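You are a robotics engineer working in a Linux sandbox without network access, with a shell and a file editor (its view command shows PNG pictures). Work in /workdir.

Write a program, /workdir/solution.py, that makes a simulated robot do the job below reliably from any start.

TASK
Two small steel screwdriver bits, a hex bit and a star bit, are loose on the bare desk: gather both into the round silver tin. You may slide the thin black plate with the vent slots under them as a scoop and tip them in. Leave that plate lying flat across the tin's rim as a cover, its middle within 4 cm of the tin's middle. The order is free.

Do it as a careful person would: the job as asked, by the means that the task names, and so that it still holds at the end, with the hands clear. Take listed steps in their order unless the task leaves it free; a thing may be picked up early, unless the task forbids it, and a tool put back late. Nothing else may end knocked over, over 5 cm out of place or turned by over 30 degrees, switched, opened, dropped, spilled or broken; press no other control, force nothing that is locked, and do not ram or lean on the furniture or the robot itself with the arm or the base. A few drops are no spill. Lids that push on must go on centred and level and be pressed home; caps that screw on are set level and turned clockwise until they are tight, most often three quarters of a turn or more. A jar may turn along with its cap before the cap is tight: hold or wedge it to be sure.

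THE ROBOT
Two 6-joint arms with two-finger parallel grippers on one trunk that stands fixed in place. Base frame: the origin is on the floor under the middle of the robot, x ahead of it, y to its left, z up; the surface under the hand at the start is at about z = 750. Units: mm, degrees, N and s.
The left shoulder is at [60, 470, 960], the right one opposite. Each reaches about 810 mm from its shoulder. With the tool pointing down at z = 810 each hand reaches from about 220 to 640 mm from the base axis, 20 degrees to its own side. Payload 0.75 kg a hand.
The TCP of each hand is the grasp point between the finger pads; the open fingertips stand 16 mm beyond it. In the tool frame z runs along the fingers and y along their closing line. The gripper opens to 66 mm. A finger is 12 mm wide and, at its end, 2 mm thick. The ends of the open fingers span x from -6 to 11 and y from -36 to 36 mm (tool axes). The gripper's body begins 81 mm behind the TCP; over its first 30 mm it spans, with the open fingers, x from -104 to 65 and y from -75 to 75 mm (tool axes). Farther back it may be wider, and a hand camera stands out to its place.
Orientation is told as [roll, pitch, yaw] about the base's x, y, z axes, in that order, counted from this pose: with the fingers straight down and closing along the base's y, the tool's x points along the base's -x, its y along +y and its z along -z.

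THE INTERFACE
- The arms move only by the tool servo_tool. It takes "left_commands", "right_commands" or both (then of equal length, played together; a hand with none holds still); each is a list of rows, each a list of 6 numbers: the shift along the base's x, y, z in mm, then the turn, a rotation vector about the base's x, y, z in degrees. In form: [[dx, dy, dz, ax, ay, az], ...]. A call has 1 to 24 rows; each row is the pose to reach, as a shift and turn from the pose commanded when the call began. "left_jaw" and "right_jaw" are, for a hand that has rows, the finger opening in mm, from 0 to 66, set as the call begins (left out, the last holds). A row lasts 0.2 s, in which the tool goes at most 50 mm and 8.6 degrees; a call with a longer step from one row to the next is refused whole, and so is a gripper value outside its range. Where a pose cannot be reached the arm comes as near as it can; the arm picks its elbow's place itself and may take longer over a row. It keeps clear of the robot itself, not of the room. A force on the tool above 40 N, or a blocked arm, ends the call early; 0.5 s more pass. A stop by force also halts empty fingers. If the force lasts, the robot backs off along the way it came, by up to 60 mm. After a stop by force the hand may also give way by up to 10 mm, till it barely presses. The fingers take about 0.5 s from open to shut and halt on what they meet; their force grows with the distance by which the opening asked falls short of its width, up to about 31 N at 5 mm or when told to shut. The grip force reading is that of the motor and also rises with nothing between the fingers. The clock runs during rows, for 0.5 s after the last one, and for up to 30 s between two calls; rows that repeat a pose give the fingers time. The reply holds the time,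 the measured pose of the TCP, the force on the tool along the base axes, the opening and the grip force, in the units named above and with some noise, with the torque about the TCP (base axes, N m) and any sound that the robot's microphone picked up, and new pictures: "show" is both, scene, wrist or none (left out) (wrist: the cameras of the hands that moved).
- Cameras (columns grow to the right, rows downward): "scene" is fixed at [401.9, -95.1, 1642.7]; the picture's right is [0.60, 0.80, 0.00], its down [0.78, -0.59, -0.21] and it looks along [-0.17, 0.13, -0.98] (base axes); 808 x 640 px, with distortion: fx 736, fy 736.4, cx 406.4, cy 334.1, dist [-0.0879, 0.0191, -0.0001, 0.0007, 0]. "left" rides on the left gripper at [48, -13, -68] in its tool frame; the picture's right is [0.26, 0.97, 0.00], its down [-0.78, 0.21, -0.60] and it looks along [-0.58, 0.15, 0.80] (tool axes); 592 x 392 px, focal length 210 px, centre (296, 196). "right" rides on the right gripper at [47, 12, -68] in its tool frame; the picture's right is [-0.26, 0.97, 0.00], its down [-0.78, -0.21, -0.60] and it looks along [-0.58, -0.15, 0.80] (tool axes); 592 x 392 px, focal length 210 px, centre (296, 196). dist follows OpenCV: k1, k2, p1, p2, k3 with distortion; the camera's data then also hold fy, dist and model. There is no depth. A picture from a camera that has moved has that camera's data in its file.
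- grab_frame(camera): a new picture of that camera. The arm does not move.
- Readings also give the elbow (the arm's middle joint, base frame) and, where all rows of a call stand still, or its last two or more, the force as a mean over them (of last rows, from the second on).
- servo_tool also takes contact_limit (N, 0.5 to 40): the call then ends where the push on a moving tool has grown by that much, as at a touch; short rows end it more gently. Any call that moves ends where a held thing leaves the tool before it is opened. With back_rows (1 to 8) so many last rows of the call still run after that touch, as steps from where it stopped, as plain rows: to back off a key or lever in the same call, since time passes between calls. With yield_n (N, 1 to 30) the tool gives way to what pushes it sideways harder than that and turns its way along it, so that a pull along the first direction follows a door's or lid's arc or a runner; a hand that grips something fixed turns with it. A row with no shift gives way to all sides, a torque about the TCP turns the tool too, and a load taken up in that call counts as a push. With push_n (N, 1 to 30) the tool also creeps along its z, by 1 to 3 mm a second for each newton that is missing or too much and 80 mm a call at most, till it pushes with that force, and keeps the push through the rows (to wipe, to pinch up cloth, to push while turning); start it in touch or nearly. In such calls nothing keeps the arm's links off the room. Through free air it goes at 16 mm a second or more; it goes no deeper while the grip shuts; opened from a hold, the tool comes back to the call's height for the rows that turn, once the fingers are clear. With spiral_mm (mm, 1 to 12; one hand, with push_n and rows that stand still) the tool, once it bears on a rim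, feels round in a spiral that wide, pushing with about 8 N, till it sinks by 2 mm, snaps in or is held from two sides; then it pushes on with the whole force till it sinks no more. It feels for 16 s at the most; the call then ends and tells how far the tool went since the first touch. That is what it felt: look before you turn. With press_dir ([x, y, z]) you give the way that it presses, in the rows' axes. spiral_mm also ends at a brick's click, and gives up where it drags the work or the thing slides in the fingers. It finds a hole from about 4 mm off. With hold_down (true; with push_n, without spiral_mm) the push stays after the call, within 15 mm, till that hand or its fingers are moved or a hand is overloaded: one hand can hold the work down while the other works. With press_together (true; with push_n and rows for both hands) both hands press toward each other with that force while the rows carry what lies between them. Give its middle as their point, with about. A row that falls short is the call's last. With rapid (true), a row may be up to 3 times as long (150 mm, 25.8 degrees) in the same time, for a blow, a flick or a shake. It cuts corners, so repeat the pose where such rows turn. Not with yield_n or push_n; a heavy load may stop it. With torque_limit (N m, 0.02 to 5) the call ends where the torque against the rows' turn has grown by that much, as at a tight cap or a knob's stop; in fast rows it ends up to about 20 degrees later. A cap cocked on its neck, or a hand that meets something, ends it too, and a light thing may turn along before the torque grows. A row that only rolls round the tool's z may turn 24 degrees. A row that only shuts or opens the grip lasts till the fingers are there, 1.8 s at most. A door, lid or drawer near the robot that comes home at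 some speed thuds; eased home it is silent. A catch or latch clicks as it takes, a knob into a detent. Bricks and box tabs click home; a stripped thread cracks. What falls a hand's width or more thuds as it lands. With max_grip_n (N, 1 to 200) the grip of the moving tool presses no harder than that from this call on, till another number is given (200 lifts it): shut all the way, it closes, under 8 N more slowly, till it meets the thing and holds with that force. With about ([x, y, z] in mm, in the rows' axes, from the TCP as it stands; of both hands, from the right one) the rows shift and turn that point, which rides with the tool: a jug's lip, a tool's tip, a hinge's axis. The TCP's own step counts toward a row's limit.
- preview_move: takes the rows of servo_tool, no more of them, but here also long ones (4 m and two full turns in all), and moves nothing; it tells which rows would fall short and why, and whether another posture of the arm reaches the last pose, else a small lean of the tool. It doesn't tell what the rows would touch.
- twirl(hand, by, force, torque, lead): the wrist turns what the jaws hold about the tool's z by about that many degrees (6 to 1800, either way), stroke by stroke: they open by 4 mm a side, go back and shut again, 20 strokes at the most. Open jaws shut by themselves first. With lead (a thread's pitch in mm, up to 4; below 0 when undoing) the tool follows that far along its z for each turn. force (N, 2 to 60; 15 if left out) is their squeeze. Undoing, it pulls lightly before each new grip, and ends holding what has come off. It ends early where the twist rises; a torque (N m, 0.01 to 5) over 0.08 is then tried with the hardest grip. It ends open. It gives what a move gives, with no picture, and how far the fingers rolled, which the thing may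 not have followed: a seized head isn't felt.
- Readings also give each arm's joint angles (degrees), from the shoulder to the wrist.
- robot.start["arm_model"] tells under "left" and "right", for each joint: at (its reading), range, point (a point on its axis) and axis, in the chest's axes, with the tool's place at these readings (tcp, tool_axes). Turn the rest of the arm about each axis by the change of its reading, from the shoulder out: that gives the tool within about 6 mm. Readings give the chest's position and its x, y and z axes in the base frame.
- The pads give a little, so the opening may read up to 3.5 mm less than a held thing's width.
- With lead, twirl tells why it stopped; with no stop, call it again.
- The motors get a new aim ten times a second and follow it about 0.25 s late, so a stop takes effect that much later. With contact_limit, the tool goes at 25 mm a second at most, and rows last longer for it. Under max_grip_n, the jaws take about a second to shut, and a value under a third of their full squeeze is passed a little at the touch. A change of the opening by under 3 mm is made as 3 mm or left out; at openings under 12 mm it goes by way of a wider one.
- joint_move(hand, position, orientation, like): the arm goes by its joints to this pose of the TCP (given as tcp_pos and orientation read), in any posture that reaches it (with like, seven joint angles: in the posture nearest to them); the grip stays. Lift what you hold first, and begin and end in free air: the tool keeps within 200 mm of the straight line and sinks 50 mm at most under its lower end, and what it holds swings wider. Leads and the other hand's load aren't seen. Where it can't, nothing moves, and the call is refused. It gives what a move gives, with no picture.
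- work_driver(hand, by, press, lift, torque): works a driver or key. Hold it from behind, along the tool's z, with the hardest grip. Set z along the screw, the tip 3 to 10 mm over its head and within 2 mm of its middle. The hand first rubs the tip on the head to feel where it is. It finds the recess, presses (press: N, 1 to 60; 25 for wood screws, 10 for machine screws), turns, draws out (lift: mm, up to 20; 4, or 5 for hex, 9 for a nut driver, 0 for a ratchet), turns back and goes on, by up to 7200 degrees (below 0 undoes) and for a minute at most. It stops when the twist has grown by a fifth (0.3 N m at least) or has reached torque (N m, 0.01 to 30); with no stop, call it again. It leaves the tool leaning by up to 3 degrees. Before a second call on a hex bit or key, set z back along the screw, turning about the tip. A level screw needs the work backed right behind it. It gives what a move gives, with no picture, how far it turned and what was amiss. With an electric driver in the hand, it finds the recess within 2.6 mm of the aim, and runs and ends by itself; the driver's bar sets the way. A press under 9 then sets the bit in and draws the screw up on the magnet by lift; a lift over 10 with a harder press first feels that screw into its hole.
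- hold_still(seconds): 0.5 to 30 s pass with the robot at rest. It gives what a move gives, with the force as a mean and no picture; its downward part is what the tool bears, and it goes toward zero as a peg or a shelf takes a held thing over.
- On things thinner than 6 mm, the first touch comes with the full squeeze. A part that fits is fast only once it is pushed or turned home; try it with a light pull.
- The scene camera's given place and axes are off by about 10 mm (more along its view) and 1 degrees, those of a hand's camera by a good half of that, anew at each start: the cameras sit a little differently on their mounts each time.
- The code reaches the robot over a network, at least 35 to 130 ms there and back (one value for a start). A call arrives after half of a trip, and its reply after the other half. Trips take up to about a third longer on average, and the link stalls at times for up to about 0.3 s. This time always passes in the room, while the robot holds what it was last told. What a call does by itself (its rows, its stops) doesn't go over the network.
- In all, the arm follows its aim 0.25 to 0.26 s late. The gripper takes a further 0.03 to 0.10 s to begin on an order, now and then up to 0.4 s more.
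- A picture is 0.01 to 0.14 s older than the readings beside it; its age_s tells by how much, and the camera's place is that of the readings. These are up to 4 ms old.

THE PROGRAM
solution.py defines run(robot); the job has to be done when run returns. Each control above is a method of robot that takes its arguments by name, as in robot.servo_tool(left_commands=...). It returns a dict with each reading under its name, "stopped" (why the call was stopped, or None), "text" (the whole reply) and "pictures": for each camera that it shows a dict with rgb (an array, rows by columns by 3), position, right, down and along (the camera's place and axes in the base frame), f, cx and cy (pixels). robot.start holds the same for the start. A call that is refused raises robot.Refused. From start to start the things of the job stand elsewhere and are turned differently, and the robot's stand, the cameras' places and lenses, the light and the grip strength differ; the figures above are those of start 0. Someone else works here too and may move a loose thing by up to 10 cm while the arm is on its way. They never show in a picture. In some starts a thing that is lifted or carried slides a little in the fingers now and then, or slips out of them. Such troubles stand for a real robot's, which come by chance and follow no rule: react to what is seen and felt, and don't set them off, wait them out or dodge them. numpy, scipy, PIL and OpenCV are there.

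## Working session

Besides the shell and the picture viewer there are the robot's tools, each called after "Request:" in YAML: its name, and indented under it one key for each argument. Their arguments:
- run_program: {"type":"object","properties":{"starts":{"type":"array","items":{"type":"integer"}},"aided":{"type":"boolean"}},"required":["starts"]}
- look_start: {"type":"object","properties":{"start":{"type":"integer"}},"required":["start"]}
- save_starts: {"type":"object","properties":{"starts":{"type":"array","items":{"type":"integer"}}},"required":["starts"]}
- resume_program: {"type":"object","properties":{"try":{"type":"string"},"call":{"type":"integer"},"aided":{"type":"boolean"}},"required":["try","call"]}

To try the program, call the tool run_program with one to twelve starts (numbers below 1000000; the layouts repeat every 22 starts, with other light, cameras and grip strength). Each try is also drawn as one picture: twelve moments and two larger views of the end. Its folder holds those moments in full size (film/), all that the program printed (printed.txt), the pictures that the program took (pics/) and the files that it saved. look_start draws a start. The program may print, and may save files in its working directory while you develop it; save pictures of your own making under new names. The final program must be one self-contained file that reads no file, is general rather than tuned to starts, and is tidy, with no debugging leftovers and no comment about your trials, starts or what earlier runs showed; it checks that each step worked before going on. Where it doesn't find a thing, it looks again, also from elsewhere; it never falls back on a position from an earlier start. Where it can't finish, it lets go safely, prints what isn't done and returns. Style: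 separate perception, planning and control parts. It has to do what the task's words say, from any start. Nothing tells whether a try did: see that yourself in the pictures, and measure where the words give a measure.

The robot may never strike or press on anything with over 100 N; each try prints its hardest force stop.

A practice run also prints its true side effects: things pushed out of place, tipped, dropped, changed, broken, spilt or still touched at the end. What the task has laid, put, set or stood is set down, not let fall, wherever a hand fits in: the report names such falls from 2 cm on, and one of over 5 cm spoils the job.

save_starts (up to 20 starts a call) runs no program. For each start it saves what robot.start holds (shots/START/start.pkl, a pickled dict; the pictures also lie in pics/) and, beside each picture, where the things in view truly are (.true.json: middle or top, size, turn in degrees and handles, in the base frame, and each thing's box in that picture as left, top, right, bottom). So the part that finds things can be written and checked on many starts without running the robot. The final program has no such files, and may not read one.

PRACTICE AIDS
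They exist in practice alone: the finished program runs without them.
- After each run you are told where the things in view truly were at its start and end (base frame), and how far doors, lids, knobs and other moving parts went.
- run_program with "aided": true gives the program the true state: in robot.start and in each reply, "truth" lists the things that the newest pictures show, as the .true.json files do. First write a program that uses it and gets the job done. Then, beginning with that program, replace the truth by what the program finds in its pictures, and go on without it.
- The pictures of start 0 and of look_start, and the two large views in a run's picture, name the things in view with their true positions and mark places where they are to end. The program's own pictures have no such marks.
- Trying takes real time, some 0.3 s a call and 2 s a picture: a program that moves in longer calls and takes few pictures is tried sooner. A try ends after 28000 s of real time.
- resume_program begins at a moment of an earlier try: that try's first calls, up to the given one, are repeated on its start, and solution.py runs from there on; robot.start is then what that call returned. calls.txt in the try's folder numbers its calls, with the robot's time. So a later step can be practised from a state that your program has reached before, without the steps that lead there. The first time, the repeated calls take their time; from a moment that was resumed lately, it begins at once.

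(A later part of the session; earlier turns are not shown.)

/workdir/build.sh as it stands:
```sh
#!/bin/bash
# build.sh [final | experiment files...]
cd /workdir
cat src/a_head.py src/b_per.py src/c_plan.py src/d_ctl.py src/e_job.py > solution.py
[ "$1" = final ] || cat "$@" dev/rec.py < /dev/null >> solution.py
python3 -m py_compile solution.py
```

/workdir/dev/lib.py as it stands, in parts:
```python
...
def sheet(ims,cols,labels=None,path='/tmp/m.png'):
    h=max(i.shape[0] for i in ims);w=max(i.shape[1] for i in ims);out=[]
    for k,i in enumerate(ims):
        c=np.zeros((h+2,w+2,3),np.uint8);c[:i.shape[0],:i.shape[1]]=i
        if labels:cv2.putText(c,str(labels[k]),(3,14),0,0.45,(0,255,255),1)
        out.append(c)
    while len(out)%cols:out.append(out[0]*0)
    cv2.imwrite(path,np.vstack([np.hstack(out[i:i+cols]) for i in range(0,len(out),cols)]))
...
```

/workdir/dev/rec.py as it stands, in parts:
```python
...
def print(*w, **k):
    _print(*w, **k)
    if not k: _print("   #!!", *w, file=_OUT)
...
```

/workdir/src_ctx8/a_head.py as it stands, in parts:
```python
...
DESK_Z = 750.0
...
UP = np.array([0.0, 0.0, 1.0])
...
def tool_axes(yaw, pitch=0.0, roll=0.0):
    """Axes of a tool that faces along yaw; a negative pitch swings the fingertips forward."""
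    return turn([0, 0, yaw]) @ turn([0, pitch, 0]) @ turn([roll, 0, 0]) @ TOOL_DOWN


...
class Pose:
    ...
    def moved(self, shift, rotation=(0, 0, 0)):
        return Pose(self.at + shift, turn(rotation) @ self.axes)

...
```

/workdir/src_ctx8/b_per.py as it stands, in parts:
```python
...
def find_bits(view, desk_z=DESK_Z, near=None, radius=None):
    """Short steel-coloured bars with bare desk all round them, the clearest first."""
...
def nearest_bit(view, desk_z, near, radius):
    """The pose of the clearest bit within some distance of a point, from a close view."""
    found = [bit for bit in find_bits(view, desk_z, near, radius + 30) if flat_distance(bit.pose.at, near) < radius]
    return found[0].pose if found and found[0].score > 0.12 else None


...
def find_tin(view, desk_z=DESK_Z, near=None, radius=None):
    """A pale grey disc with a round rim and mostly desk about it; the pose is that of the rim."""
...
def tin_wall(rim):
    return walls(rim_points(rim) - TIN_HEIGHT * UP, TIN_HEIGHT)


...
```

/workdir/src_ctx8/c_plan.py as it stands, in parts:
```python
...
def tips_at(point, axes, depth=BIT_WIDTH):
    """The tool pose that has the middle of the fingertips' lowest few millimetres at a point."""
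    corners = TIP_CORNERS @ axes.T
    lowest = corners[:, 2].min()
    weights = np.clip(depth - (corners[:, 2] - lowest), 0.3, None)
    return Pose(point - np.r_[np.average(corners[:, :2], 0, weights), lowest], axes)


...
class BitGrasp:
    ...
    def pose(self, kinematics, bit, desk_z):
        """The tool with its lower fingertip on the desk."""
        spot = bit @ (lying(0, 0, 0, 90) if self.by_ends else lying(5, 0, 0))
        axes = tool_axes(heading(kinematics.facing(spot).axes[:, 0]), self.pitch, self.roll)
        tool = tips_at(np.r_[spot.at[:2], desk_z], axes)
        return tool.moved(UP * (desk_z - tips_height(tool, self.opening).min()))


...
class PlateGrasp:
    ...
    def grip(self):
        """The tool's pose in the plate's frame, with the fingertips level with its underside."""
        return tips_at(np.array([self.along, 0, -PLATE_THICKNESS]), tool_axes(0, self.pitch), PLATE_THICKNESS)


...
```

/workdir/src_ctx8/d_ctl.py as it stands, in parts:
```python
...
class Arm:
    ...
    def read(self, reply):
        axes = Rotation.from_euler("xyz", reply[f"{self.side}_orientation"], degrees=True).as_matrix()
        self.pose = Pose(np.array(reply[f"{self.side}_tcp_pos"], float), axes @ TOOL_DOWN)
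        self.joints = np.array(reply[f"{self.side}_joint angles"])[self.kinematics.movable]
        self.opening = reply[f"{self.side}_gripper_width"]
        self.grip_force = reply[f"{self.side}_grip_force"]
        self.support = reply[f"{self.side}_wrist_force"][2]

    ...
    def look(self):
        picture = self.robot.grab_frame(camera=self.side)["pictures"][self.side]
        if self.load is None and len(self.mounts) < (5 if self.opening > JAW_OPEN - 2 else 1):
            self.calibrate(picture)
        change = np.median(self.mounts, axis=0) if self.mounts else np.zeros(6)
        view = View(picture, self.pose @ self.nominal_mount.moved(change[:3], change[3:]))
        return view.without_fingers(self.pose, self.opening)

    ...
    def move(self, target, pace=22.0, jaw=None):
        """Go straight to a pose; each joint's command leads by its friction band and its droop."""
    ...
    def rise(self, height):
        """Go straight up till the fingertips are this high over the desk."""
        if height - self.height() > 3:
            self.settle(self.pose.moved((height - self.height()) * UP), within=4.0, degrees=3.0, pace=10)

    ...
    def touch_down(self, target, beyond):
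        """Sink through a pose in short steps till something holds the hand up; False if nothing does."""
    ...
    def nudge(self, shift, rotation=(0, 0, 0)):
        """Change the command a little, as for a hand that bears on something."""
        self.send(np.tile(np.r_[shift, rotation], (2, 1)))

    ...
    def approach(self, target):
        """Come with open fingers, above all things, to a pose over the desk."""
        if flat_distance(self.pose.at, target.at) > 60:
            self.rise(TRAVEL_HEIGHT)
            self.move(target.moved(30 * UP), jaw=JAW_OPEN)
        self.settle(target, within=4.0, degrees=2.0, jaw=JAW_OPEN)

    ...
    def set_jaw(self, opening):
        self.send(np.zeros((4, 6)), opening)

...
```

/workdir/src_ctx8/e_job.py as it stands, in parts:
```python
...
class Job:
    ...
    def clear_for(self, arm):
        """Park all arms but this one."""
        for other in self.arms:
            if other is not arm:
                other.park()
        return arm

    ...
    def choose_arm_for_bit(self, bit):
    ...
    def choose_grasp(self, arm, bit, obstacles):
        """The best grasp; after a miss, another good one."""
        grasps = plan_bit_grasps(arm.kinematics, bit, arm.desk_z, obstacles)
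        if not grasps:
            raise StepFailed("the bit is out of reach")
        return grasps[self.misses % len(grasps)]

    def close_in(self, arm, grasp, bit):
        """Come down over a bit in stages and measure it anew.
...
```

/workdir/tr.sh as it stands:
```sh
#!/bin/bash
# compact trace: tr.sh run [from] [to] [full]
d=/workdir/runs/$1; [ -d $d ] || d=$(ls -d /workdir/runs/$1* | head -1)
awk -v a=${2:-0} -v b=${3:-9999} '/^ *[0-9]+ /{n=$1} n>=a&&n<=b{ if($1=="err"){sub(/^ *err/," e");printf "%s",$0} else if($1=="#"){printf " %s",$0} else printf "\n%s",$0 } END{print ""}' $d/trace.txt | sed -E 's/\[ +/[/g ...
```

Request:
resume_program:
  try: "031_start98"
  call: 15

```text
start 98: the program ran to its end; ended at 25 s after 0 calls; force stops 1, the hardest at 40 N; side effects: none; picture: runs/033_start98/film.png
truly, at the start (base frame, mm): hex bit middle [446.0, -140.0, 752.0], turned -90.0 degrees; screw tin middle [385.0, -16.0, 764.0], turned 94.0 degrees; star bit middle [416.0, 50.0, 752.0], turned -90.0 degrees; memory cover middle [350.0, 130.0, 751.0], turned -90.0 degrees; stickered netbook right touchpad button middle [459.0, 181.0, 775.0], slid to -0.0 (shut 0.0, open 1.0); stickered netbook left touchpad button middle [452.0, 221.0, 775.0], slid to -0.0 (shut 0.0, open 1.0); dusting brush middle [418.0, -231.0, 756.0], turned 23.0 degrees; rubber pad middle [372.0, 11.0, 753.0], turned 179.0 degrees; toothbrush middle [442.0, -283.0, 756.0], turned 21.0 degrees; plain netbook right touchpad button middle [304.0, 393.0, 775.0], slid to -0.0 (shut 0.0, open 1.0); stickered netbook lid middle [548.0, 218.0, 782.0], turned to -0.0 degrees (shut 0.0, open 115.0); stickered netbook top cover middle [543.0, 217.0, 765.0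], turned -80.0 degrees; stickered netbook middle [555.0, 219.0, 762.0], turned -80.0 degrees; plain netbook left touchpad button middle [285.0, 428.0, 775.0], slid to -0.0 (shut 0.0, open 1.0); long flat screwdriver middle [484.0, -316.0, 763.0], turned 30.0 degrees; plain netbook power button middle [478.0, 389.0, 776.0], slid to -0.0 (shut 0.0, open 1.0)
truly, at the end (base frame, mm): hex bit middle [446.0, -140.0, 752.0], turned -90.0 degrees; screw tin middle [385.0, -16.0, 764.0], turned 94.0 degrees; star bit middle [417.0, 53.0, 752.0], turned -89.0 degrees; memory cover middle [350.0, 130.0, 751.0], turned -90.0 degrees; rubber pad middle [372.0, 11.0, 753.0], turned 179.0 degrees; stickered netbook right touchpad button middle [459.0, 181.0, 775.0], slid to -0.0 (shut 0.0, open 1.0); stickered netbook left touchpad button middle [452.0, 221.0, 775.0], slid to -0.0 (shut 0.0, open 1.0); stickered netbook top cover middle [543.0, 217.0, 765.0], turned -80.0 degrees; stickered netbook middle [555.0, 219.0, 762.0], turned -80.0 degrees; stickered netbook lid middle [548.0, 218.0, 782.0], turned to -0.0 degrees (shut 0.0, open 115.0); dusting brush middle [418.0, -231.0, 756.0], turned 23.0 degrees; wire loop middle [738.0, 92.0, 752.0], turned -90.0 degrees; toothbrush middle [442.0, -283.0, 756.0], turned 21.0 degrees; charging plug middle [636.0, -210.0, 756.0], turned 8.0 degrees; spare netbook keyboard middle [385.0, -530.0, 752.0], turned -86.0 degrees; long flat screwdriver middle [484.0, -316.0, 763.0], turned 30.0 degrees
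truly, parts that move: stickered netbook right touchpad button slides from 0 (shut) to 1 (open) mm: -0 at the start, -0 to -0 on the way, -0 at the end; stickered netbook left touchpad button slides from 0 (shut) to 1 (open) mm: -0 at the start, -0 to -0 on the way, -0 at the end; plain netbook right touchpad button slides from 0 (shut) to 1 (open) mm: -0 at the start, -0 to -0 on the way, -0 at the end; stickered netbook lid turns from 0 (shut) to 115 (open) degrees: -0 at the start, -0 to -0 on the way, -0 at the end; plain netbook left touchpad button slides from 0 (shut) to 1 (open) mm: -0 at the start, -0 to -0 on the way, -0 at the end; plain netbook power button slides from 0 (shut) to 1 (open) mm: -0 at the start, -0 to -0 on the way, -0 at the end; plain netbook lid turns from 0 (shut) to 115 (open) degrees: 134.3 at the start, 134.3 to 134.3 on the way, 134.3 at the end
stopped stopped in row 1 (left hand): the force on the tool passed its limit at 40 N (the readings are from after the stop); the commanded pose is now the measured one; time 24.9; left_tcp_pos [427.5, 46.7, 771.6]; left_orientation [-5.4, 3.9, 1.8]; left_wrist_force [5.4, -6.2, 1.1]; left_ft_torque [0.25, 0.04, -0.09]; left_gripper_width 8.0; left_grip_force 0.0; right_tcp_pos [227.7, -387.5, 1013.9]; right_orientation [-0.3, 0.7, -0.1]; right_wrist_force [0.2, -2.3, -0.1]; right_ft_torque [0.04, 0.1, 0.03]; right_gripper_width 66.1; right_grip_force 0.0; stopped in row 1 (left hand) the force on the tool passed its limit at 40 N (the readings are from after the stop); the commanded pose is now the measured one;
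```

Request:
resume_program:
  try: "031_start98"
  call: 64

```text
start 98: the program ran to its end; ended at 99 s after 0 calls; force stops 2, the hardest at 40 N; side effects: bit hex is still touched; picture: runs/034_start98/film.png
truly, at the start (base frame, mm): hex bit middle [446.0, -140.0, 752.0], turned -90.0 degrees; screw tin middle [385.0, -16.0, 764.0], turned 94.0 degrees; star bit middle [416.0, 50.0, 752.0], turned -90.0 degrees; memory cover middle [350.0, 130.0, 751.0], turned -90.0 degrees; stickered netbook right touchpad button middle [459.0, 181.0, 775.0], slid to -0.0 (shut 0.0, open 1.0); stickered netbook left touchpad button middle [452.0, 221.0, 775.0], slid to -0.0 (shut 0.0, open 1.0); dusting brush middle [418.0, -231.0, 756.0], turned 23.0 degrees; rubber pad middle [372.0, 11.0, 753.0], turned 179.0 degrees; toothbrush middle [442.0, -283.0, 756.0], turned 21.0 degrees; plain netbook right touchpad button middle [304.0, 393.0, 775.0], slid to -0.0 (shut 0.0, open 1.0); stickered netbook lid middle [548.0, 218.0, 782.0], turned to -0.0 degrees (shut 0.0, open 115.0); stickered netbook top cover middle [543.0, 217.0, 765.0], turned -80.0 degrees; stickered netbook middle [555.0, 219.0, 762.0], turned -80.0 degrees; plain netbook left touchpad button middle [285.0, 428.0, 775.0], slid to -0.0 (shut 0.0, open 1.0); long flat screwdriver middle [484.0, -316.0, 763.0], turned 30.0 degrees; plain netbook power button middle [478.0, 389.0, 776.0], slid to -0.0 (shut 0.0, open 1.0)
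truly, at the end (base frame, mm): hex bit middle [447.0, -141.0, 752.0], turned -90.0 degrees; screw tin middle [385.0, -16.0, 764.0], turned 94.0 degrees; star bit middle [390.0, -9.0, 754.0], turned -149.0 degrees; memory cover middle [350.0, 130.0, 751.0], turned -90.0 degrees; dusting brush middle [418.0, -231.0, 756.0], turned 23.0 degrees; toothbrush middle [442.0, -283.0, 756.0], turned 21.0 degrees; case screw middle [379.0, -16.0, 753.0], turned 5.0 degrees; case screw middle [406.0, 7.0, 753.0], turned 105.0 degrees; long flat screwdriver middle [484.0, -316.0, 763.0], turned 30.0 degrees; case screw middle [379.0, 7.0, 753.0], turned 64.0 degrees; rubber pad middle [372.0, 11.0, 753.0], turned 179.0 degrees; plain netbook left touchpad button middle [285.0, 428.0, 775.0], slid to -0.0 (shut 0.0, open 1.0); plain netbook right touchpad button middle [304.0, 393.0, 775.0], slid to -0.0 (shut 0.0, open 1.0); plain netbook top cover middle [365.0, 449.0, 765.0], turned -61.0 degrees; plain netbook middle [370.0, 452.0, 761.0], turned -61.0 degrees; charging lead middle [715.0, -331.0, 753.0]
truly, parts that move: stickered netbook right touchpad button slides from 0 (shut) to 1 (open) mm: -0 at the start, -0 to -0 on the way, -0 at the end; stickered netbook left touchpad button slides from 0 (shut) to 1 (open) mm: -0 at the start, -0 to -0 on the way, -0 at the end; plain netbook right touchpad button slides from 0 (shut) to 1 (open) mm: -0 at the start, -0 to -0 on the way, -0 at the end; stickered netbook lid turns from 0 (shut) to 115 (open) degrees: -0 at the start, -0 to -0 on the way, -0 at the end; plain netbook left touchpad button slides from 0 (shut) to 1 (open) mm: -0 at the start, -0 to -0 on the way, -0 at the end; plain netbook power button slides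 from 0 (shut) to 1 (open) mm: -0 at the start, -0 to -0 on the way, -0 at the end; plain netbook lid turns from 0 (shut) to 115 (open) degrees: 134.3 at the start, 134.3 to 134.3 on the way, 134.3 at the end
stopped None; time 99.1; left_tcp_pos [228.9, 390.6, 1017.9]; left_orientation [-0.1, 0.3, 0.0]; left_wrist_force [2.9, -3.5, 4.1]; left_ft_torque [0.22, 0.34, 0.03]; left_gripper_width 66.1; left_grip_force 0.0; right_tcp_pos [457.6, -139.4, 763.3]; right_orientation [-0.1, 3.6, 0.9]; right_wrist_force [-2.7, -1.4, 4.5]; right_ft_torque [-0.32, 0.24, 0.0]; right_gripper_width 3.1; right_grip_force 24.3;
```

```bash
cd /workdir && cat runs/031_start98/pics/207_left.json; cat > /tmp/v.py <<'E'
exec(open('/workdir/dev/lib.py').read())
d='/workdir/runs/031_start98/pics/'
names=['160_scene','163_left','185_left','194_scene','197_left','210_left','215_left','221_left','234_scene']
ims=[]
for n in names:
    im=cv2.imread(d+n+'.png')
    if 'scene' in n: im=cv2.resize(im[230:426,260:556],None,fx=2,fy=2,interpolation=cv2.INTER_CUBIC)
    ims.append(cv2.resize(im,None,fx=0.8,fy=0.8,interpolation=cv2.INTER_AREA))
sheet(ims,3,names)
E
python3 /tmp/v.py
```

```text
{"position": [356.6, 42.9, 876.9], "right": [0.8994, 0.43, -0.0784], "down": [0.3461, -0.5908, 0.7288], "along": [0.2672, -0.6826, -0.6803], "f": 210.4, "cx": 296.0, "cy": 196.0, "age_s": 0.041}
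```

View /tmp/m.png

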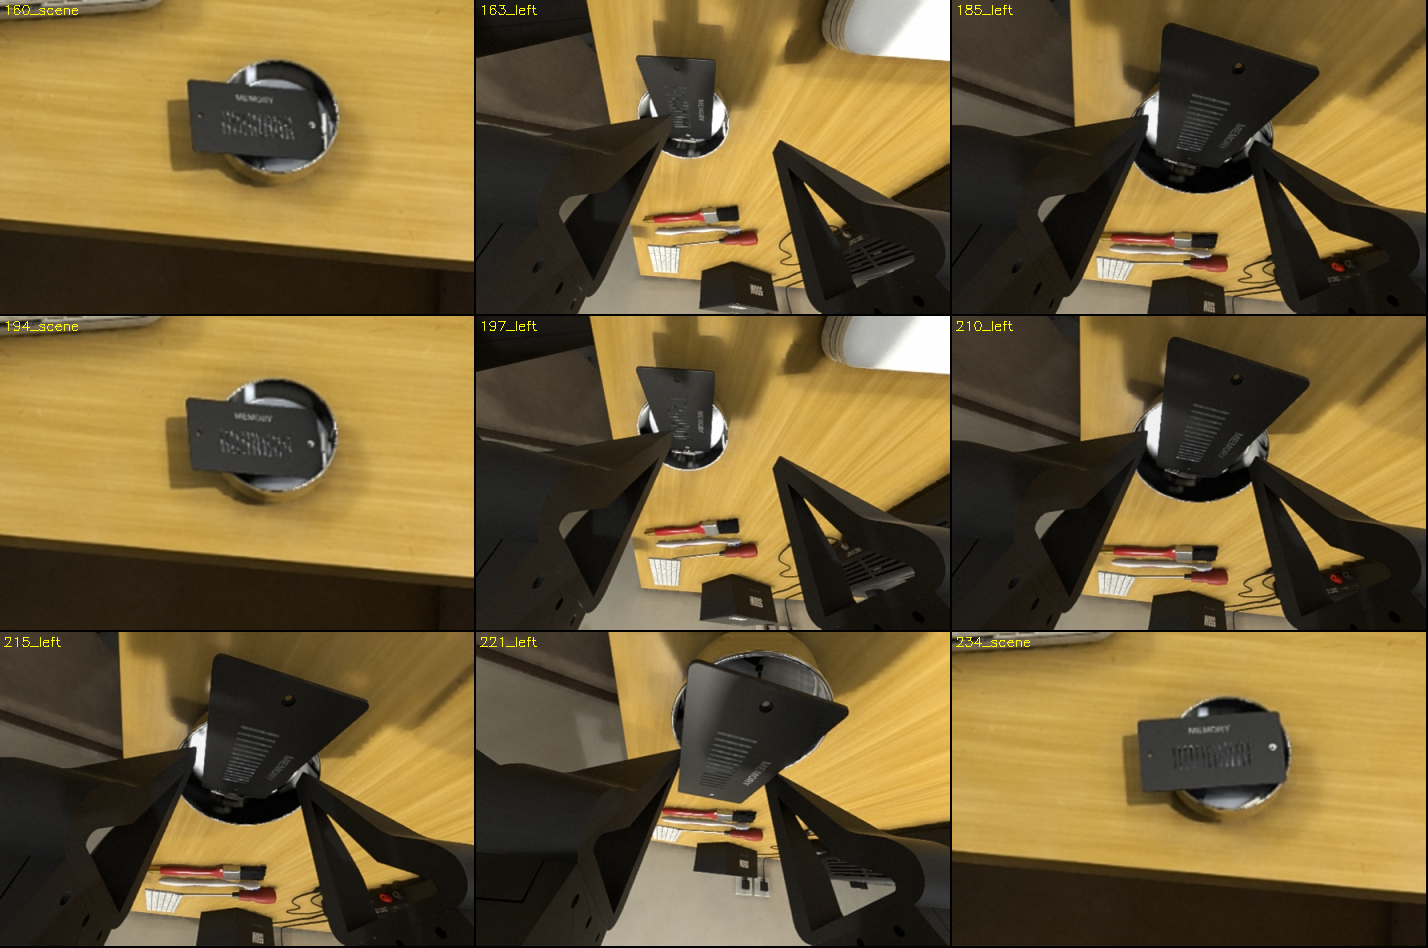

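```bash
cd /workdir && ls runs/031_start97/pics/*.png | xargs -n1 basename | tr '\n' ' '; cat runs/031_start97/calls.txt | awk '{printf "%s:%s%s ", $1, $2, ($4=="grab_frame"?"G":"")}'; cat > /tmp/v.py <<'E'
exec(open('/workdir/dev/lib.py').read())
d='/workdir/runs/031_start97/pics/'
names=sorted(os.path.basename(x)[:-4] for x in glob.glob(d+'*.png'))[3:]
ims=[]
for n in names:
    im=cv2.imread(d+n+'.png')
    if 'scene' in n: im=cv2.resize(im[230:426,260:556],None,fx=2,fy=2,interpolation=cv2.INTER_CUBIC)
    ims.append(cv2.resize(im,None,fx=0.5,fy=0.5,interpolation=cv2.INTER_AREA))
sheet(ims,5,names)
E
python3 /tmp/v.py
```

```text
000_left.png 000_right.png 000_scene.png 004_scene.png 008_left.png 013_left.png 016_left.png 031_left.png 039_left.png 042_scene.png 046_right.png 048_right.png 052_right.png 068_right.png 080_right.png 084_scene.png 088_left.png 091_left.png 095_left.png 098_left.png 104_left.png 109_left.png 118_left.png 121_left.png 129_left.png 142_left.png 1:2.9 2:6.9 3:7.0G 4:13.7 5:14.9 6:15.0G 7:19.3 8:20.3 9:21.3 10:21.4G 11:22.7 12:23.9 13:24.0G 14:25.3 15:26.3 16:27.4 17:28.4 18:29.4 19:31.2 20:33.0 21:34.2 22:35.2 23:36.8 24:38.0 25:38.1G 26:40.0 27:41.0 28:43.0 29:45.2 30:48.6 31:48.7G 32:54.1 33:54.2G 34:61.2 35:62.4 36:62.5G 37:65.6 38:65.7G 39:67.0 40:68.0 41:68.1G 42:69.2 43:70.2 44:71.3 45:72.3 46:73.9 47:75.7 48:76.7 49:77.9 50:80.1 51:82.3 52:83.9 53:85.5 54:85.5G 55:87.5 56:88.4 57:89.4 58:91.0 59:93.2 60:94.2 61:95.2 62:96.5 63:97.7 64:97.8G 65:102.0 66:105.2 67:105.3G 68:110.7 69:111.9 70:112.0G 71:115.7 72:116.9 73:117.0G 74:118.7 75:119.7 76:119.8G 77:121.9 78:122.9 79:123.0G 80:124.4 81:125.4 82:126.4 83:127.4 84:127.5G 85:128.8 86:129.9 87:130.9 88:131.9 89:132.0G 90:133.2 91:134.2 92:135.3 93:136.3 94:137.3 95:138.3 96:139.3 97:139.4G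 98:140.8 99:140.9G 100:142.7 101:144.5 102:145.5 103:146.5 104:148.3 105:149.5 106:149.6G 107:150.9 108:151.9 109:152.9 110:153.9 111:154.9 112:155.9 113:156.9 114:158.8 115:160.6 116:161.6 117:162.8 118:162.9G 119:168.0 120:171.0 
```

View /tmp/m.png

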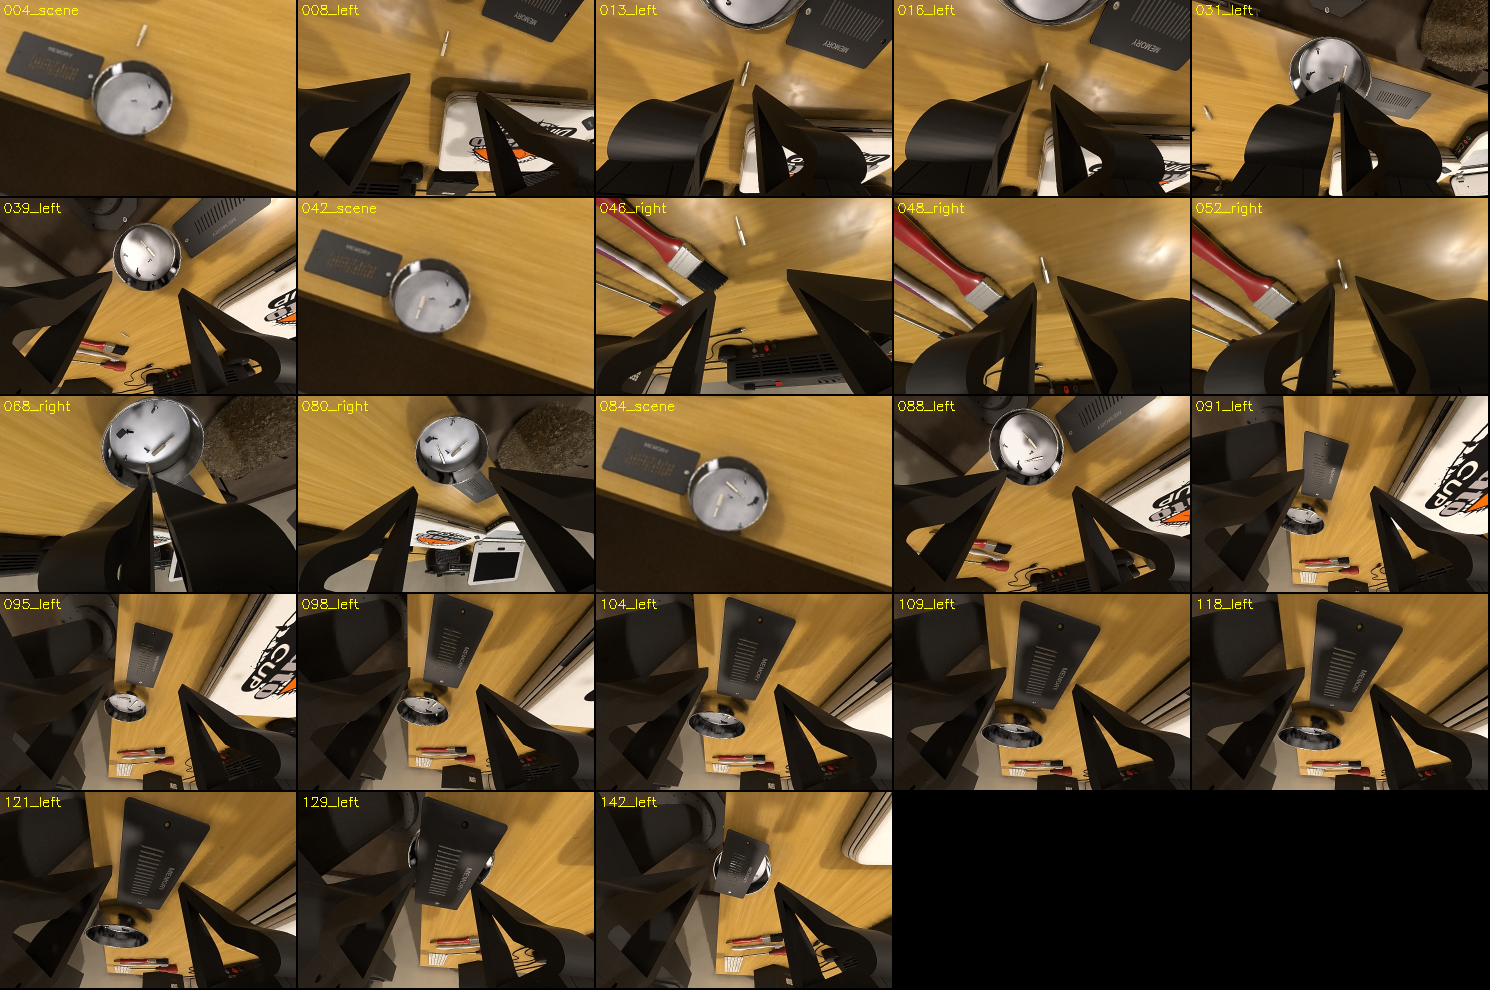

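Request:
resume_program:
  try: "031_start97"
  call: 103

```text
start 97: the program ran to its end; ended at 147 s after 0 calls; force stops 0; side effects: open netbook hatch is still touched; picture: runs/035_start97/film.png
truly, at the start (base frame, mm): hex bit middle [446.0, -90.0, 752.0], turned -90.0 degrees; screw tin middle [333.0, 81.0, 764.0], turned -91.0 degrees; star bit middle [416.0, 100.0, 752.0], turned -90.0 degrees; memory cover middle [350.0, 180.0, 751.0], turned -90.0 degrees; rubber pad middle [344.0, 53.0, 753.0], turned -6.0 degrees; dusting brush middle [418.0, -181.0, 756.0], turned 23.0 degrees; stickered netbook left touchpad button middle [452.0, 271.0, 775.0], slid to -0.0 (shut 0.0, open 1.0); stickered netbook right touchpad button middle [459.0, 231.0, 775.0], slid to -0.0 (shut 0.0, open 1.0); toothbrush middle [442.0, -233.0, 756.0], turned 21.0 degrees; stickered netbook lid middle [548.0, 268.0, 782.0], turned to -0.0 degrees (shut 0.0, open 115.0); stickered netbook top cover middle [543.0, 267.0, 765.0], turned -80.0 degrees; plain netbook right touchpad button middle [304.0, 443.0, 775.0], slid to -0.0 (shut 0.0, open 1.0); stickered netbook middle [555.0, 269.0, 762.0], turned -80.0 degrees; long flat screwdriver middle [484.0, -266.0, 763.0], turned 30.0 degrees; plain netbook power button middle [478.0, 439.0, 776.0], slid to -0.0 (shut 0.0, open 1.0); plain netbook left touchpad button middle [285.0, 478.0, 775.0], slid to -0.0 (shut 0.0, open 1.0)
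truly, at the end (base frame, mm): hex bit middle [347.0, 78.0, 754.0], turned -24.0 degrees; screw tin middle [333.0, 81.0, 764.0], turned -91.0 degrees; star bit middle [324.0, 89.0, 754.0], turned -88.0 degrees; memory cover middle [346.0, 166.0, 796.0], turned -92.0 degrees; rubber pad middle [344.0, 53.0, 753.0], turned -6.0 degrees; stickered netbook top cover middle [543.0, 267.0, 765.0], turned -80.0 degrees; stickered netbook middle [555.0, 269.0, 762.0], turned -80.0 degrees; stickered netbook lid middle [548.0, 268.0, 782.0], turned to -0.0 degrees (shut 0.0, open 115.0); plain netbook right touchpad button middle [304.0, 443.0, 775.0], slid to -0.0 (shut 0.0, open 1.0); spare netbook keyboard middle [385.0, -480.0, 752.0], turned -86.0 degrees; plain netbook left touchpad button middle [285.0, 478.0, 775.0], slid to -0.0 (shut 0.0, open 1.0); plain netbook top cover middle [365.0, 499.0, 765.0], turned -61.0 degrees; plain netbook middle [370.0, 502.0, 761.0], turned -61.0 degrees; dusting brush middle [418.0, -181.0, 756.0], turned 23.0 degrees; toothbrush middle [442.0, -233.0, 756.0], turned 21.0 degrees; wire loop middle [738.0, 142.0, 752.0], turned -90.0 degrees
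truly, parts that move: stickered netbook left touchpad button slides from 0 (shut) to 1 (open) mm: -0 at the start, -0 to -0 on the way, -0 at the end; stickered netbook right touchpad button slides from 0 (shut) to 1 (open) mm: -0 at the start, -0 to -0 on the way, -0 at the end; stickered netbook lid turns from 0 (shut) to 115 (open) degrees: -0 at the start, -0 to -0 on the way, -0 at the end; plain netbook right touchpad button slides from 0 (shut) to 1 (open) mm: -0 at the start, -0 to -0 on the way, -0 at the end; plain netbook power button slides from 0 (shut) to 1 (open) mm: -0 at the start, -0 to -0 on the way, -0 at the end; plain netbook left touchpad button slides from 0 (shut) to 1 (open) mm: -0 at the start, -0 to -0 on the way, -0 at the end; plain netbook lid turns from 0 (shut) to 115 (open) degrees: 134.3 at the start, 134.3 to 134.3 on the way, 134.3 at the end; power supply switch turns from -12 (shut) to 12 (open) degrees: -12 at the start, -12 to -12 on the way, -12 at the end
stopped None; time 146.5; left_tcp_pos [346.0, 161.9, 812.5]; left_orientation [0.6, -10.7, -92.0]; left_wrist_force [-9.2, 10.6, 2.0]; left_ft_torque [-0.24, -0.21, 0.08]; left_gripper_width 54.2; left_grip_force 25.7; right_tcp_pos [226.3, -391.5, 1019.5]; right_orientation [0.1, 0.1, -0.2]; right_wrist_force [2.5, 1.5, 0.1]; right_ft_torque [0.01, -0.02, -0.05]; right_gripper_width 65.7; right_grip_force 0.0;
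```

Request:
resume_program:
  try: "031_start97"
  call: 113

```text
start 97: the program ran to its end; ended at 157 s after 0 calls; force stops 0; side effects: open netbook hatch is still touched; picture: runs/036_start97/film.png
truly, at the start (base frame, mm): hex bit middle [446.0, -90.0, 752.0], turned -90.0 degrees; screw tin middle [333.0, 81.0, 764.0], turned -91.0 degrees; star bit middle [416.0, 100.0, 752.0], turned -90.0 degrees; memory cover middle [350.0, 180.0, 751.0], turned -90.0 degrees; rubber pad middle [344.0, 53.0, 753.0], turned -6.0 degrees; dusting brush middle [418.0, -181.0, 756.0], turned 23.0 degrees; stickered netbook left touchpad button middle [452.0, 271.0, 775.0], slid to -0.0 (shut 0.0, open 1.0); stickered netbook right touchpad button middle [459.0, 231.0, 775.0], slid to -0.0 (shut 0.0, open 1.0); toothbrush middle [442.0, -233.0, 756.0], turned 21.0 degrees; stickered netbook lid middle [548.0, 268.0, 782.0], turned to -0.0 degrees (shut 0.0, open 115.0); stickered netbook top cover middle [543.0, 267.0, 765.0], turned -80.0 degrees; plain netbook right touchpad button middle [304.0, 443.0, 775.0], slid to -0.0 (shut 0.0, open 1.0); stickered netbook middle [555.0, 269.0, 762.0], turned -80.0 degrees; long flat screwdriver middle [484.0, -266.0, 763.0], turned 30.0 degrees; plain netbook power button middle [478.0, 439.0, 776.0], slid to -0.0 (shut 0.0, open 1.0); plain netbook left touchpad button middle [285.0, 478.0, 775.0], slid to -0.0 (shut 0.0, open 1.0)
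truly, at the end (base frame, mm): screw tin middle [333.0, 80.0, 763.0], turned -90.0 degrees; memory cover middle [330.0, 79.0, 778.0], turned -94.0 degrees; rubber pad middle [344.0, 52.0, 752.0], turned -5.0 degrees; stickered netbook right touchpad button middle [459.0, 231.0, 775.0], slid to -0.0 (shut 0.0, open 1.0); dusting brush middle [418.0, -181.0, 756.0], turned 23.0 degrees; stickered netbook top cover middle [543.0, 267.0, 765.0], turned -80.0 degrees; stickered netbook middle [555.0, 269.0, 762.0], turned -80.0 degrees; stickered netbook lid middle [548.0, 268.0, 782.0], turned to -0.0 degrees (shut 0.0, open 115.0); spare netbook keyboard middle [385.0, -480.0, 752.0], turned -86.0 degrees; toothbrush middle [442.0, -233.0, 756.0], turned 21.0 degrees; plain netbook right touchpad button middle [304.0, 443.0, 775.0], slid to -0.0 (shut 0.0, open 1.0); long flat screwdriver middle [484.0, -266.0, 763.0], turned 30.0 degrees; charging plug middle [636.0, -160.0, 756.0], turned 8.0 degrees; plain netbook power button middle [478.0, 439.0, 776.0], slid to -0.0 (shut 0.0, open 1.0); plain netbook left touchpad button middle [285.0, 478.0, 775.0], slid to -0.0 (shut 0.0, open 1.0); wire loop middle [738.0, 142.0, 752.0], turned -90.0 degrees
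truly, parts that move: stickered netbook left touchpad button slides from 0 (shut) to 1 (open) mm: -0 at the start, -0 to -0 on the way, -0 at the end; stickered netbook right touchpad button slides from 0 (shut) to 1 (open) mm: -0 at the start, -0 to -0 on the way, -0 at the end; stickered netbook lid turns from 0 (shut) to 115 (open) degrees: -0 at the start, -0 to -0 on the way, -0 at the end; plain netbook right touchpad button slides from 0 (shut) to 1 (open) mm: -0 at the start, -0 to -0 on the way, -0 at the end; plain netbook power button slides from 0 (shut) to 1 (open) mm: -0 at the start, -0 to -0 on the way, -0 at the end; plain netbook left touchpad button slides from 0 (shut) to 1 (open) mm: -0 at the start, -0 to -0 on the way, -0 at the end
stopped None; time 156.9; left_tcp_pos [330.4, 74.8, 794.5]; left_orientation [0.0, -10.8, -94.5]; left_wrist_force [-0.7, 0.3, 6.5]; left_ft_torque [-0.19, -0.25, 0.0]; left_gripper_width 54.2; left_grip_force 25.7; right_tcp_pos [226.2, -391.5, 1019.7]; right_orientation [0.1, 0.0, -0.2]; right_wrist_force [1.9, 1.1, 0.2]; right_ft_torque [0.0, -0.01, -0.05]; right_gripper_width 65.7; right_grip_force 0.0;
```

```bash
cd /workdir && ./tr.sh 032_start97 90 109 full | cut -c1-230
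```

```text
 90 l p[348 174.7 767.8] o[0.6 -10.5 -91] Fz11.2 w54.2 g26 
 91 l p[349.1 177 807] o[0.9 -10.2 -91.1] Fz-10.4 w54.2 g26 e [1.1 2.3 -3.9]
 92 l p[349.2 173.5 811.2] o[0.6 -10.3 -91] Fz-9.5 w54.2 g26 e [1.2 -1.2 0.3]
 93 l p[346.5 159.7 814.5] o[0.8 -10.8 -91.7] Fz2.5 w54.2 g27 e [0.2 0.9 3.4]
 94 l p[334.1 100.1 809.9] o[-0.2 -9.7 -95.2] Fz2.4 w54.2 g27 e [-0.5 0.2 -0.8]
 95 l p[329.9 78.4 811.4] o[-0.1 -10 -94.9] Fz2.5 w54.2 g26 e [-0.4 0 0.8]
 96 picture left # track_plate [330.4 83.4 796.1] y-95 91/120 # tin_has_left False
 97 l p[330.8 77 801.1] o[0.1 -10.2 -95.4] Fz5.3 w54.2 g26 e [0.6 -1.1 -2.1]
 98 l p[330.4 77.3 798.5] o[0 -10 -95.5] Fz5.0 w54.2 g26 e [-0.4 0.3 -0.1]
 99 l p[330.8 76.8 796.7] o[0.2 -10.2 -95.5] Fz5.5 w54.2 g26 e [0.4 -0.5 0.7]
100 l p[331.3 76.4 795] o[0.2 -10.3 -95.6] Fz6.1 w54.2 g26 e [0.5 -0.4 0.8]
101 l p[331.4 76.3 794.8] o[0.2 -10.4 -95.6] Fz9.9 w54.2 g26 e [0.1 -0.1 2.3]
102 l p[331.8 75.6 794.5] o[0.3 -10.6 -95.5] Fz12.7 w54.2 g26 e [0.4 -0.7 2.2]
103 l p[331.9 75.5 794.5] o[0.3 -10.6 -95.5] Fz8.0 w54.2 g26 
104 l p[332.1 75.9 794.5] o[0.4 -10.5 -95.5] Fz-1.0 w60.5 
105 l p[330.9 77.4 835.4] o[-0.1 -10 -95.1] Fz-9.9 w60.5 e [-1.2 1.5 -2.4]
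106 l p[331.9 100.2 851.7] o[-0.4 -5.2 -95] Fz-5.7 w66.0 e [-0.3 0.3 -1]
107 picture left # find_plate [326.7 77.1 751.8]] y85 s0.50 # find_plate [330.7 73.1 768]] y84 n[0.6 0.4] # fit_rim [331.9 79.7 779.4] y-0 n[0.1 0.5] 58/59 # covers True
108 l p[281.2 246.8 932.9] o[-0.9 -2 -47.4] Fz-1.1 w66.0 e [0.3 1.7 -3]
109 l p[227.4 387 1021.9] o[0.3 -0.3 -0.4] Fz-1.2 w66.0 e [-2.6 -3 1.9] e [-2.6 -3 1.9]
```

Request:
resume_program:
  try: "031_start97"
  call: 114

```text
start 97: the program ran to its end; ended at 159 s after 0 calls; force stops 0; side effects: none; picture: runs/037_start97/film.png
truly, at the start (base frame, mm): hex bit middle [446.0, -90.0, 752.0], turned -90.0 degrees; screw tin middle [333.0, 81.0, 764.0], turned -91.0 degrees; star bit middle [416.0, 100.0, 752.0], turned -90.0 degrees; memory cover middle [350.0, 180.0, 751.0], turned -90.0 degrees; rubber pad middle [344.0, 53.0, 753.0], turned -6.0 degrees; dusting brush middle [418.0, -181.0, 756.0], turned 23.0 degrees; stickered netbook left touchpad button middle [452.0, 271.0, 775.0], slid to -0.0 (shut 0.0, open 1.0); stickered netbook right touchpad button middle [459.0, 231.0, 775.0], slid to -0.0 (shut 0.0, open 1.0); toothbrush middle [442.0, -233.0, 756.0], turned 21.0 degrees; stickered netbook lid middle [548.0, 268.0, 782.0], turned to -0.0 degrees (shut 0.0, open 115.0); stickered netbook top cover middle [543.0, 267.0, 765.0], turned -80.0 degrees; plain netbook right touchpad button middle [304.0, 443.0, 775.0], slid to -0.0 (shut 0.0, open 1.0); stickered netbook middle [555.0, 269.0, 762.0], turned -80.0 degrees; long flat screwdriver middle [484.0, -266.0, 763.0], turned 30.0 degrees; plain netbook power button middle [478.0, 439.0, 776.0], slid to -0.0 (shut 0.0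, open 1.0); plain netbook left touchpad button middle [285.0, 478.0, 775.0], slid to -0.0 (shut 0.0, open 1.0)
truly, at the end (base frame, mm): screw tin middle [336.0, 73.0, 764.0], turned -111.0 degrees; star bit middle [332.0, 91.0, 754.0], turned -107.0 degrees; memory cover middle [328.0, 76.0, 778.0], turned -99.0 degrees; dusting brush middle [418.0, -181.0, 756.0], turned 23.0 degrees; stickered netbook top cover middle [543.0, 267.0, 765.0], turned -80.0 degrees; stickered netbook middle [555.0, 269.0, 762.0], turned -80.0 degrees; stickered netbook lid middle [548.0, 268.0, 782.0], turned to -0.0 degrees (shut 0.0, open 115.0); spare netbook keyboard middle [385.0, -480.0, 752.0], turned -86.0 degrees; toothbrush middle [442.0, -233.0, 756.0], turned 21.0 degrees; plain netbook right touchpad button middle [304.0, 443.0, 775.0], slid to -0.0 (shut 0.0, open 1.0); long flat screwdriver middle [484.0, -266.0, 763.0], turned 30.0 degrees; charging plug middle [636.0, -160.0, 756.0], turned 8.0 degrees; plain netbook power button middle [478.0, 439.0, 776.0], slid to -0.0 (shut 0.0, open 1.0); plain netbook left touchpad button middle [285.0, 478.0, 775.0], slid to -0.0 (shut 0.0, open 1.0); wire loop middle [738.0, 142.0, 752.0], turned -90.0 degrees; plain netbook top cover middle [365.0, 499.0, 765.0], turned -61.0 degrees
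truly, parts that move: stickered netbook left touchpad button slides from 0 (shut) to 1 (open) mm: -0 at the start, -0 to -0 on the way, -0 at the end; stickered netbook right touchpad button slides from 0 (shut) to 1 (open) mm: -0 at the start, -0 to -0 on the way, -0 at the end; stickered netbook lid turns from 0 (shut) to 115 (open) degrees: -0 at the start, -0 to -0 on the way, -0 at the end; plain netbook right touchpad button slides from 0 (shut) to 1 (open) mm: -0 at the start, -0 to -0 on the way, -0 at the end; plain netbook power button slides from 0 (shut) to 1 (open) mm: -0 at the start, -0 to -0 on the way, -0 at the end; plain netbook left touchpad button slides from 0 (shut) to 1 (open) mm: -0 at the start, -0 to -0 on the way, -0 at the end
stopped None; time 158.8; left_tcp_pos [330.5, 75.2, 794.5]; left_orientation [0.0, -10.6, -94.4]; left_wrist_force [-2.5, 4.8, -0.9]; left_ft_torque [-0.27, -0.16, 0.1]; left_gripper_width 60.5; left_grip_force 0.0; right_tcp_pos [226.2, -391.5, 1019.7]; right_orientation [0.1, 0.0, -0.2]; right_wrist_force [2.3, 1.2, -0.9]; right_ft_torque [0.01, -0.04, -0.03]; right_gripper_width 65.7; right_grip_force 0.0;
```

```bash
cd /workdir && cat > dev/exp_ease.py <<'E'


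def run(robot):
    job = Job(robot)
    overview = job.overview()
    for side, spot in ((0, [430, 130]), (0, [370, 200]), (1, [500, -110]), (1, [350, -130])):
        arm = job.clear_for(job.arms[side])
        tool = tips_at(np.r_[spot, DESK_Z], tool_axes(0, 4))
        arm.approach(tool.moved(40 * UP))
        arm.set_jaw(20)
        for high in (18, 0):
            if high:
                arm.move(tool.moved(high * UP), pace=6)
                for _ in range(3): arm.move(arm.pose.moved(-2.5 * UP))
            else:
                arm.move(tool.moved(22 * UP), pace=6); arm.move(tool.moved(11 * UP), pace=6)
                arm.touch_down(tool, 15)
            z0 = arm.pose.at.copy(); out = [f"{arm.support:.0f}"]
            for k in range(8):
                arm.nudge(2.5 * UP)
                out.append(f"{arm.support:.0f}/{arm.pose.at[2] - z0[2]:.1f}")
            print(arm.side, spot, "air " if high else "desk", " ".join(out), "xy", (arm.pose.at - z0)[:2].round(1))
            arm.rise(40)
E
./build.sh dev/exp_ease.py
```

```text
(no output)
```

Request:
run_program:
  starts: [98]
  aided: true

```text
start 98: the program ran to its end; ended at 171 s after 142 calls; force stops 0; side effects: none; picture: runs/038_start98/film.png
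truly, at the start (base frame, mm): hex bit middle [446.0, -140.0, 752.0], turned -90.0 degrees; screw tin middle [385.0, -16.0, 764.0], turned 94.0 degrees; star bit middle [416.0, 50.0, 752.0], turned -90.0 degrees; memory cover middle [350.0, 130.0, 751.0], turned -90.0 degrees; stickered netbook right touchpad button middle [459.0, 181.0, 775.0], slid to -0.0 (shut 0.0, open 1.0); stickered netbook left touchpad button middle [452.0, 221.0, 775.0], slid to -0.0 (shut 0.0, open 1.0); dusting brush middle [418.0, -231.0, 756.0], turned 23.0 degrees; rubber pad middle [372.0, 11.0, 753.0], turned 179.0 degrees; toothbrush middle [442.0, -283.0, 756.0], turned 21.0 degrees; plain netbook right touchpad button middle [304.0, 393.0, 775.0], slid to -0.0 (shut 0.0, open 1.0); stickered netbook lid middle [548.0, 218.0, 782.0], turned to -0.0 degrees (shut 0.0, open 115.0); stickered netbook top cover middle [543.0, 217.0, 765.0], turned -80.0 degrees; stickered netbook middle [555.0, 219.0, 762.0], turned -80.0 degrees; plain netbook left touchpad button middle [285.0, 428.0, 775.0], slid to -0.0 (shut 0.0, open 1.0); long flat screwdriver middle [484.0, -316.0, 763.0], turned 30.0 degrees; plain netbook power button middle [478.0, 389.0, 776.0], slid to -0.0 (shut 0.0, open 1.0)
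truly, at the end (base frame, mm): hex bit middle [446.0, -140.0, 752.0], turned -90.0 degrees; screw tin middle [385.0, -16.0, 764.0], turned 94.0 degrees; star bit middle [416.0, 50.0, 752.0], turned -90.0 degrees; memory cover middle [350.0, 130.0, 751.0], turned -90.0 degrees; case screw middle [379.0, -16.0, 753.0], turned 5.0 degrees; dusting brush middle [418.0, -231.0, 756.0], turned 23.0 degrees; case screw middle [356.0, -8.0, 753.0], turned 122.0 degrees; case screw middle [379.0, 7.0, 753.0], turned 64.0 degrees; rubber pad middle [372.0, 11.0, 753.0], turned 179.0 degrees; case screw middle [406.0, 7.0, 753.0], turned 105.0 degrees; toothbrush middle [442.0, -283.0, 756.0], turned 21.0 degrees; long flat screwdriver middle [484.0, -316.0, 763.0], turned 30.0 degrees; plain netbook left touchpad button middle [285.0, 428.0, 775.0], slid to -0.0 (shut 0.0, open 1.0); plain netbook right touchpad button middle [304.0, 393.0, 775.0], slid to -0.0 (shut 0.0, open 1.0); plain netbook top cover middle [365.0, 449.0, 765.0], turned -61.0 degrees; plain netbook middle [370.0, 452.0, 761.0], turned -61.0 degrees
truly, parts that move: stickered netbook right touchpad button slides from 0 (shut) to 1 (open) mm: -0 at the start, -0 to -0 on the way, -0 at the end; stickered netbook left touchpad button slides from 0 (shut) to 1 (open) mm: -0 at the start, -0 to -0 on the way, -0 at the end; plain netbook right touchpad button slides from 0 (shut) to 1 (open) mm: -0 at the start, -0 to -0 on the way, -0 at the end; stickered netbook lid turns from 0 (shut) to 115 (open) degrees: -0 at the start, -0 to -0 on the way, -0 at the end; plain netbook left touchpad button slides from 0 (shut) to 1 (open) mm: -0 at the start, -0 to -0 on the way, -0 at the end; plain netbook power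 button slides from 0 (shut) to 1 (open) mm: -0 at the start, -0 to -0 on the way, -0 at the end; plain netbook lid turns from 0 (shut) to 115 (open) degrees: 134.3 at the start, 134.3 to 134.3 on the way, 134.3 at the end; power supply switch turns from -12 (shut) to 12 (open) degrees: -12 at the start, -12 to -12 on the way, -12 at the end
left [430, 130] air  4 3/-0.1 0/-0.3 -1/-0.2 -3/-0.1 -3/0.1 -4/0.4 -6/0.7 -7/1.2 xy [-4.2  4.7]
left [430, 130] desk 17 14/0.0 12/0.1 8/0.1 6/0.2 3/0.3 1/0.6 1/0.5 -3/0.6 xy [-2.1  2.6]
left [370, 200] air  6 2/-0.2 0/-0.2 -3/-0.2 -4/-0.1 -6/0.2 -9/0.5 -9/2.1 -9/3.4 xy [-6.2  4.8]
left [370, 200] desk 20 18/0.0 11/0.1 7/0.2 3/0.3 -0/0.5 -2/0.6 -5/1.0 -6/1.2 xy [-4.9  2.7]
right [500, -110] air  5 1/-0.2 1/-0.2 -1/-0.3 0/-0.3 -2/-0.3 -3/0.1 -3/0.3 -4/0.8 xy [-4.6 -2.9]
right [500, -110] desk 11 9/0.0 6/0.1 4/0.1 2/0.2 1/0.2 0/0.4 -1/0.7 -2/1.0 xy [-4.2 -3.2]
right [350, -130] air  6 2/-0.2 1/0.2 -2/0.2 -3/0.0 -4/0.1 -6/0.5 -6/0.8 -8/1.2 xy [-5.1 -4.9]
right [350, -130] desk 19 14/0.0 10/0.0 6/0.0 2/0.1 0/0.1 -2/0.2 -3/0.1 -6/0.1 xy [-3.6 -3.9]
```

```bash
cd /workdir && cat > dev/exp_pinch.py <<'E'


def run(robot):
    job = Job(robot)
    overview = job.overview()
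    job.rim = find_tin(overview).pose
    for found in find_bits(overview)[:2]:
        arm = job.choose_arm_for_bit(found.pose)
        kin, guess = arm.kinematics, found.pose
        res = {0: [], 9: []}
        for k in range(24):
            ease = (0, 9)[k % 2]
            try:
                grasp = job.choose_grasp(arm, guess, tin_wall(job.rim))
                arm.approach(grasp.pose(kin, guess, arm.desk_z).moved((55 if k == 0 else 35) * UP))
                guess = bit = nearest_bit(arm.look(), arm.desk_z, guess.at, 45) or guess
                grasp = job.choose_grasp(arm, bit, tin_wall(job.rim))
                grasp.roll = (0, -5, 5)[k // 2 % 3]
                bit = job.close_in(arm, grasp, bit)
                arm.touch_down(grasp.pose(kin, bit, arm.desk_z), 12)
                f, p = arm.support, arm.pose.at
                if ease: arm.nudge(ease * UP)
                d = arm.pose.at - p; f2 = arm.support
                ok = arm.grip(grasp.width)
                res[ease].append(f"{f:.0f}>{f2:.0f}{'' if ok else ' MISS'} w{arm.opening} d{np.hypot(*d[:2]):.1f},{d[2]:.1f} g{np.linalg.norm(arm.pose.at - p - d):.1f}")
            except StepFailed as e:
                res[ease].append("STOP " + str(e)[26:75] + f" w{arm.opening}")
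            if arm.load is not None:
                arm.nudge(9 * UP); arm.set_jaw(16); arm.load = None
            arm.rise(30)
        for e in res: print(arm.side, e, " | ".join(res[e]))
E
./build.sh dev/exp_pinch.py
```

```text
(no output)
```

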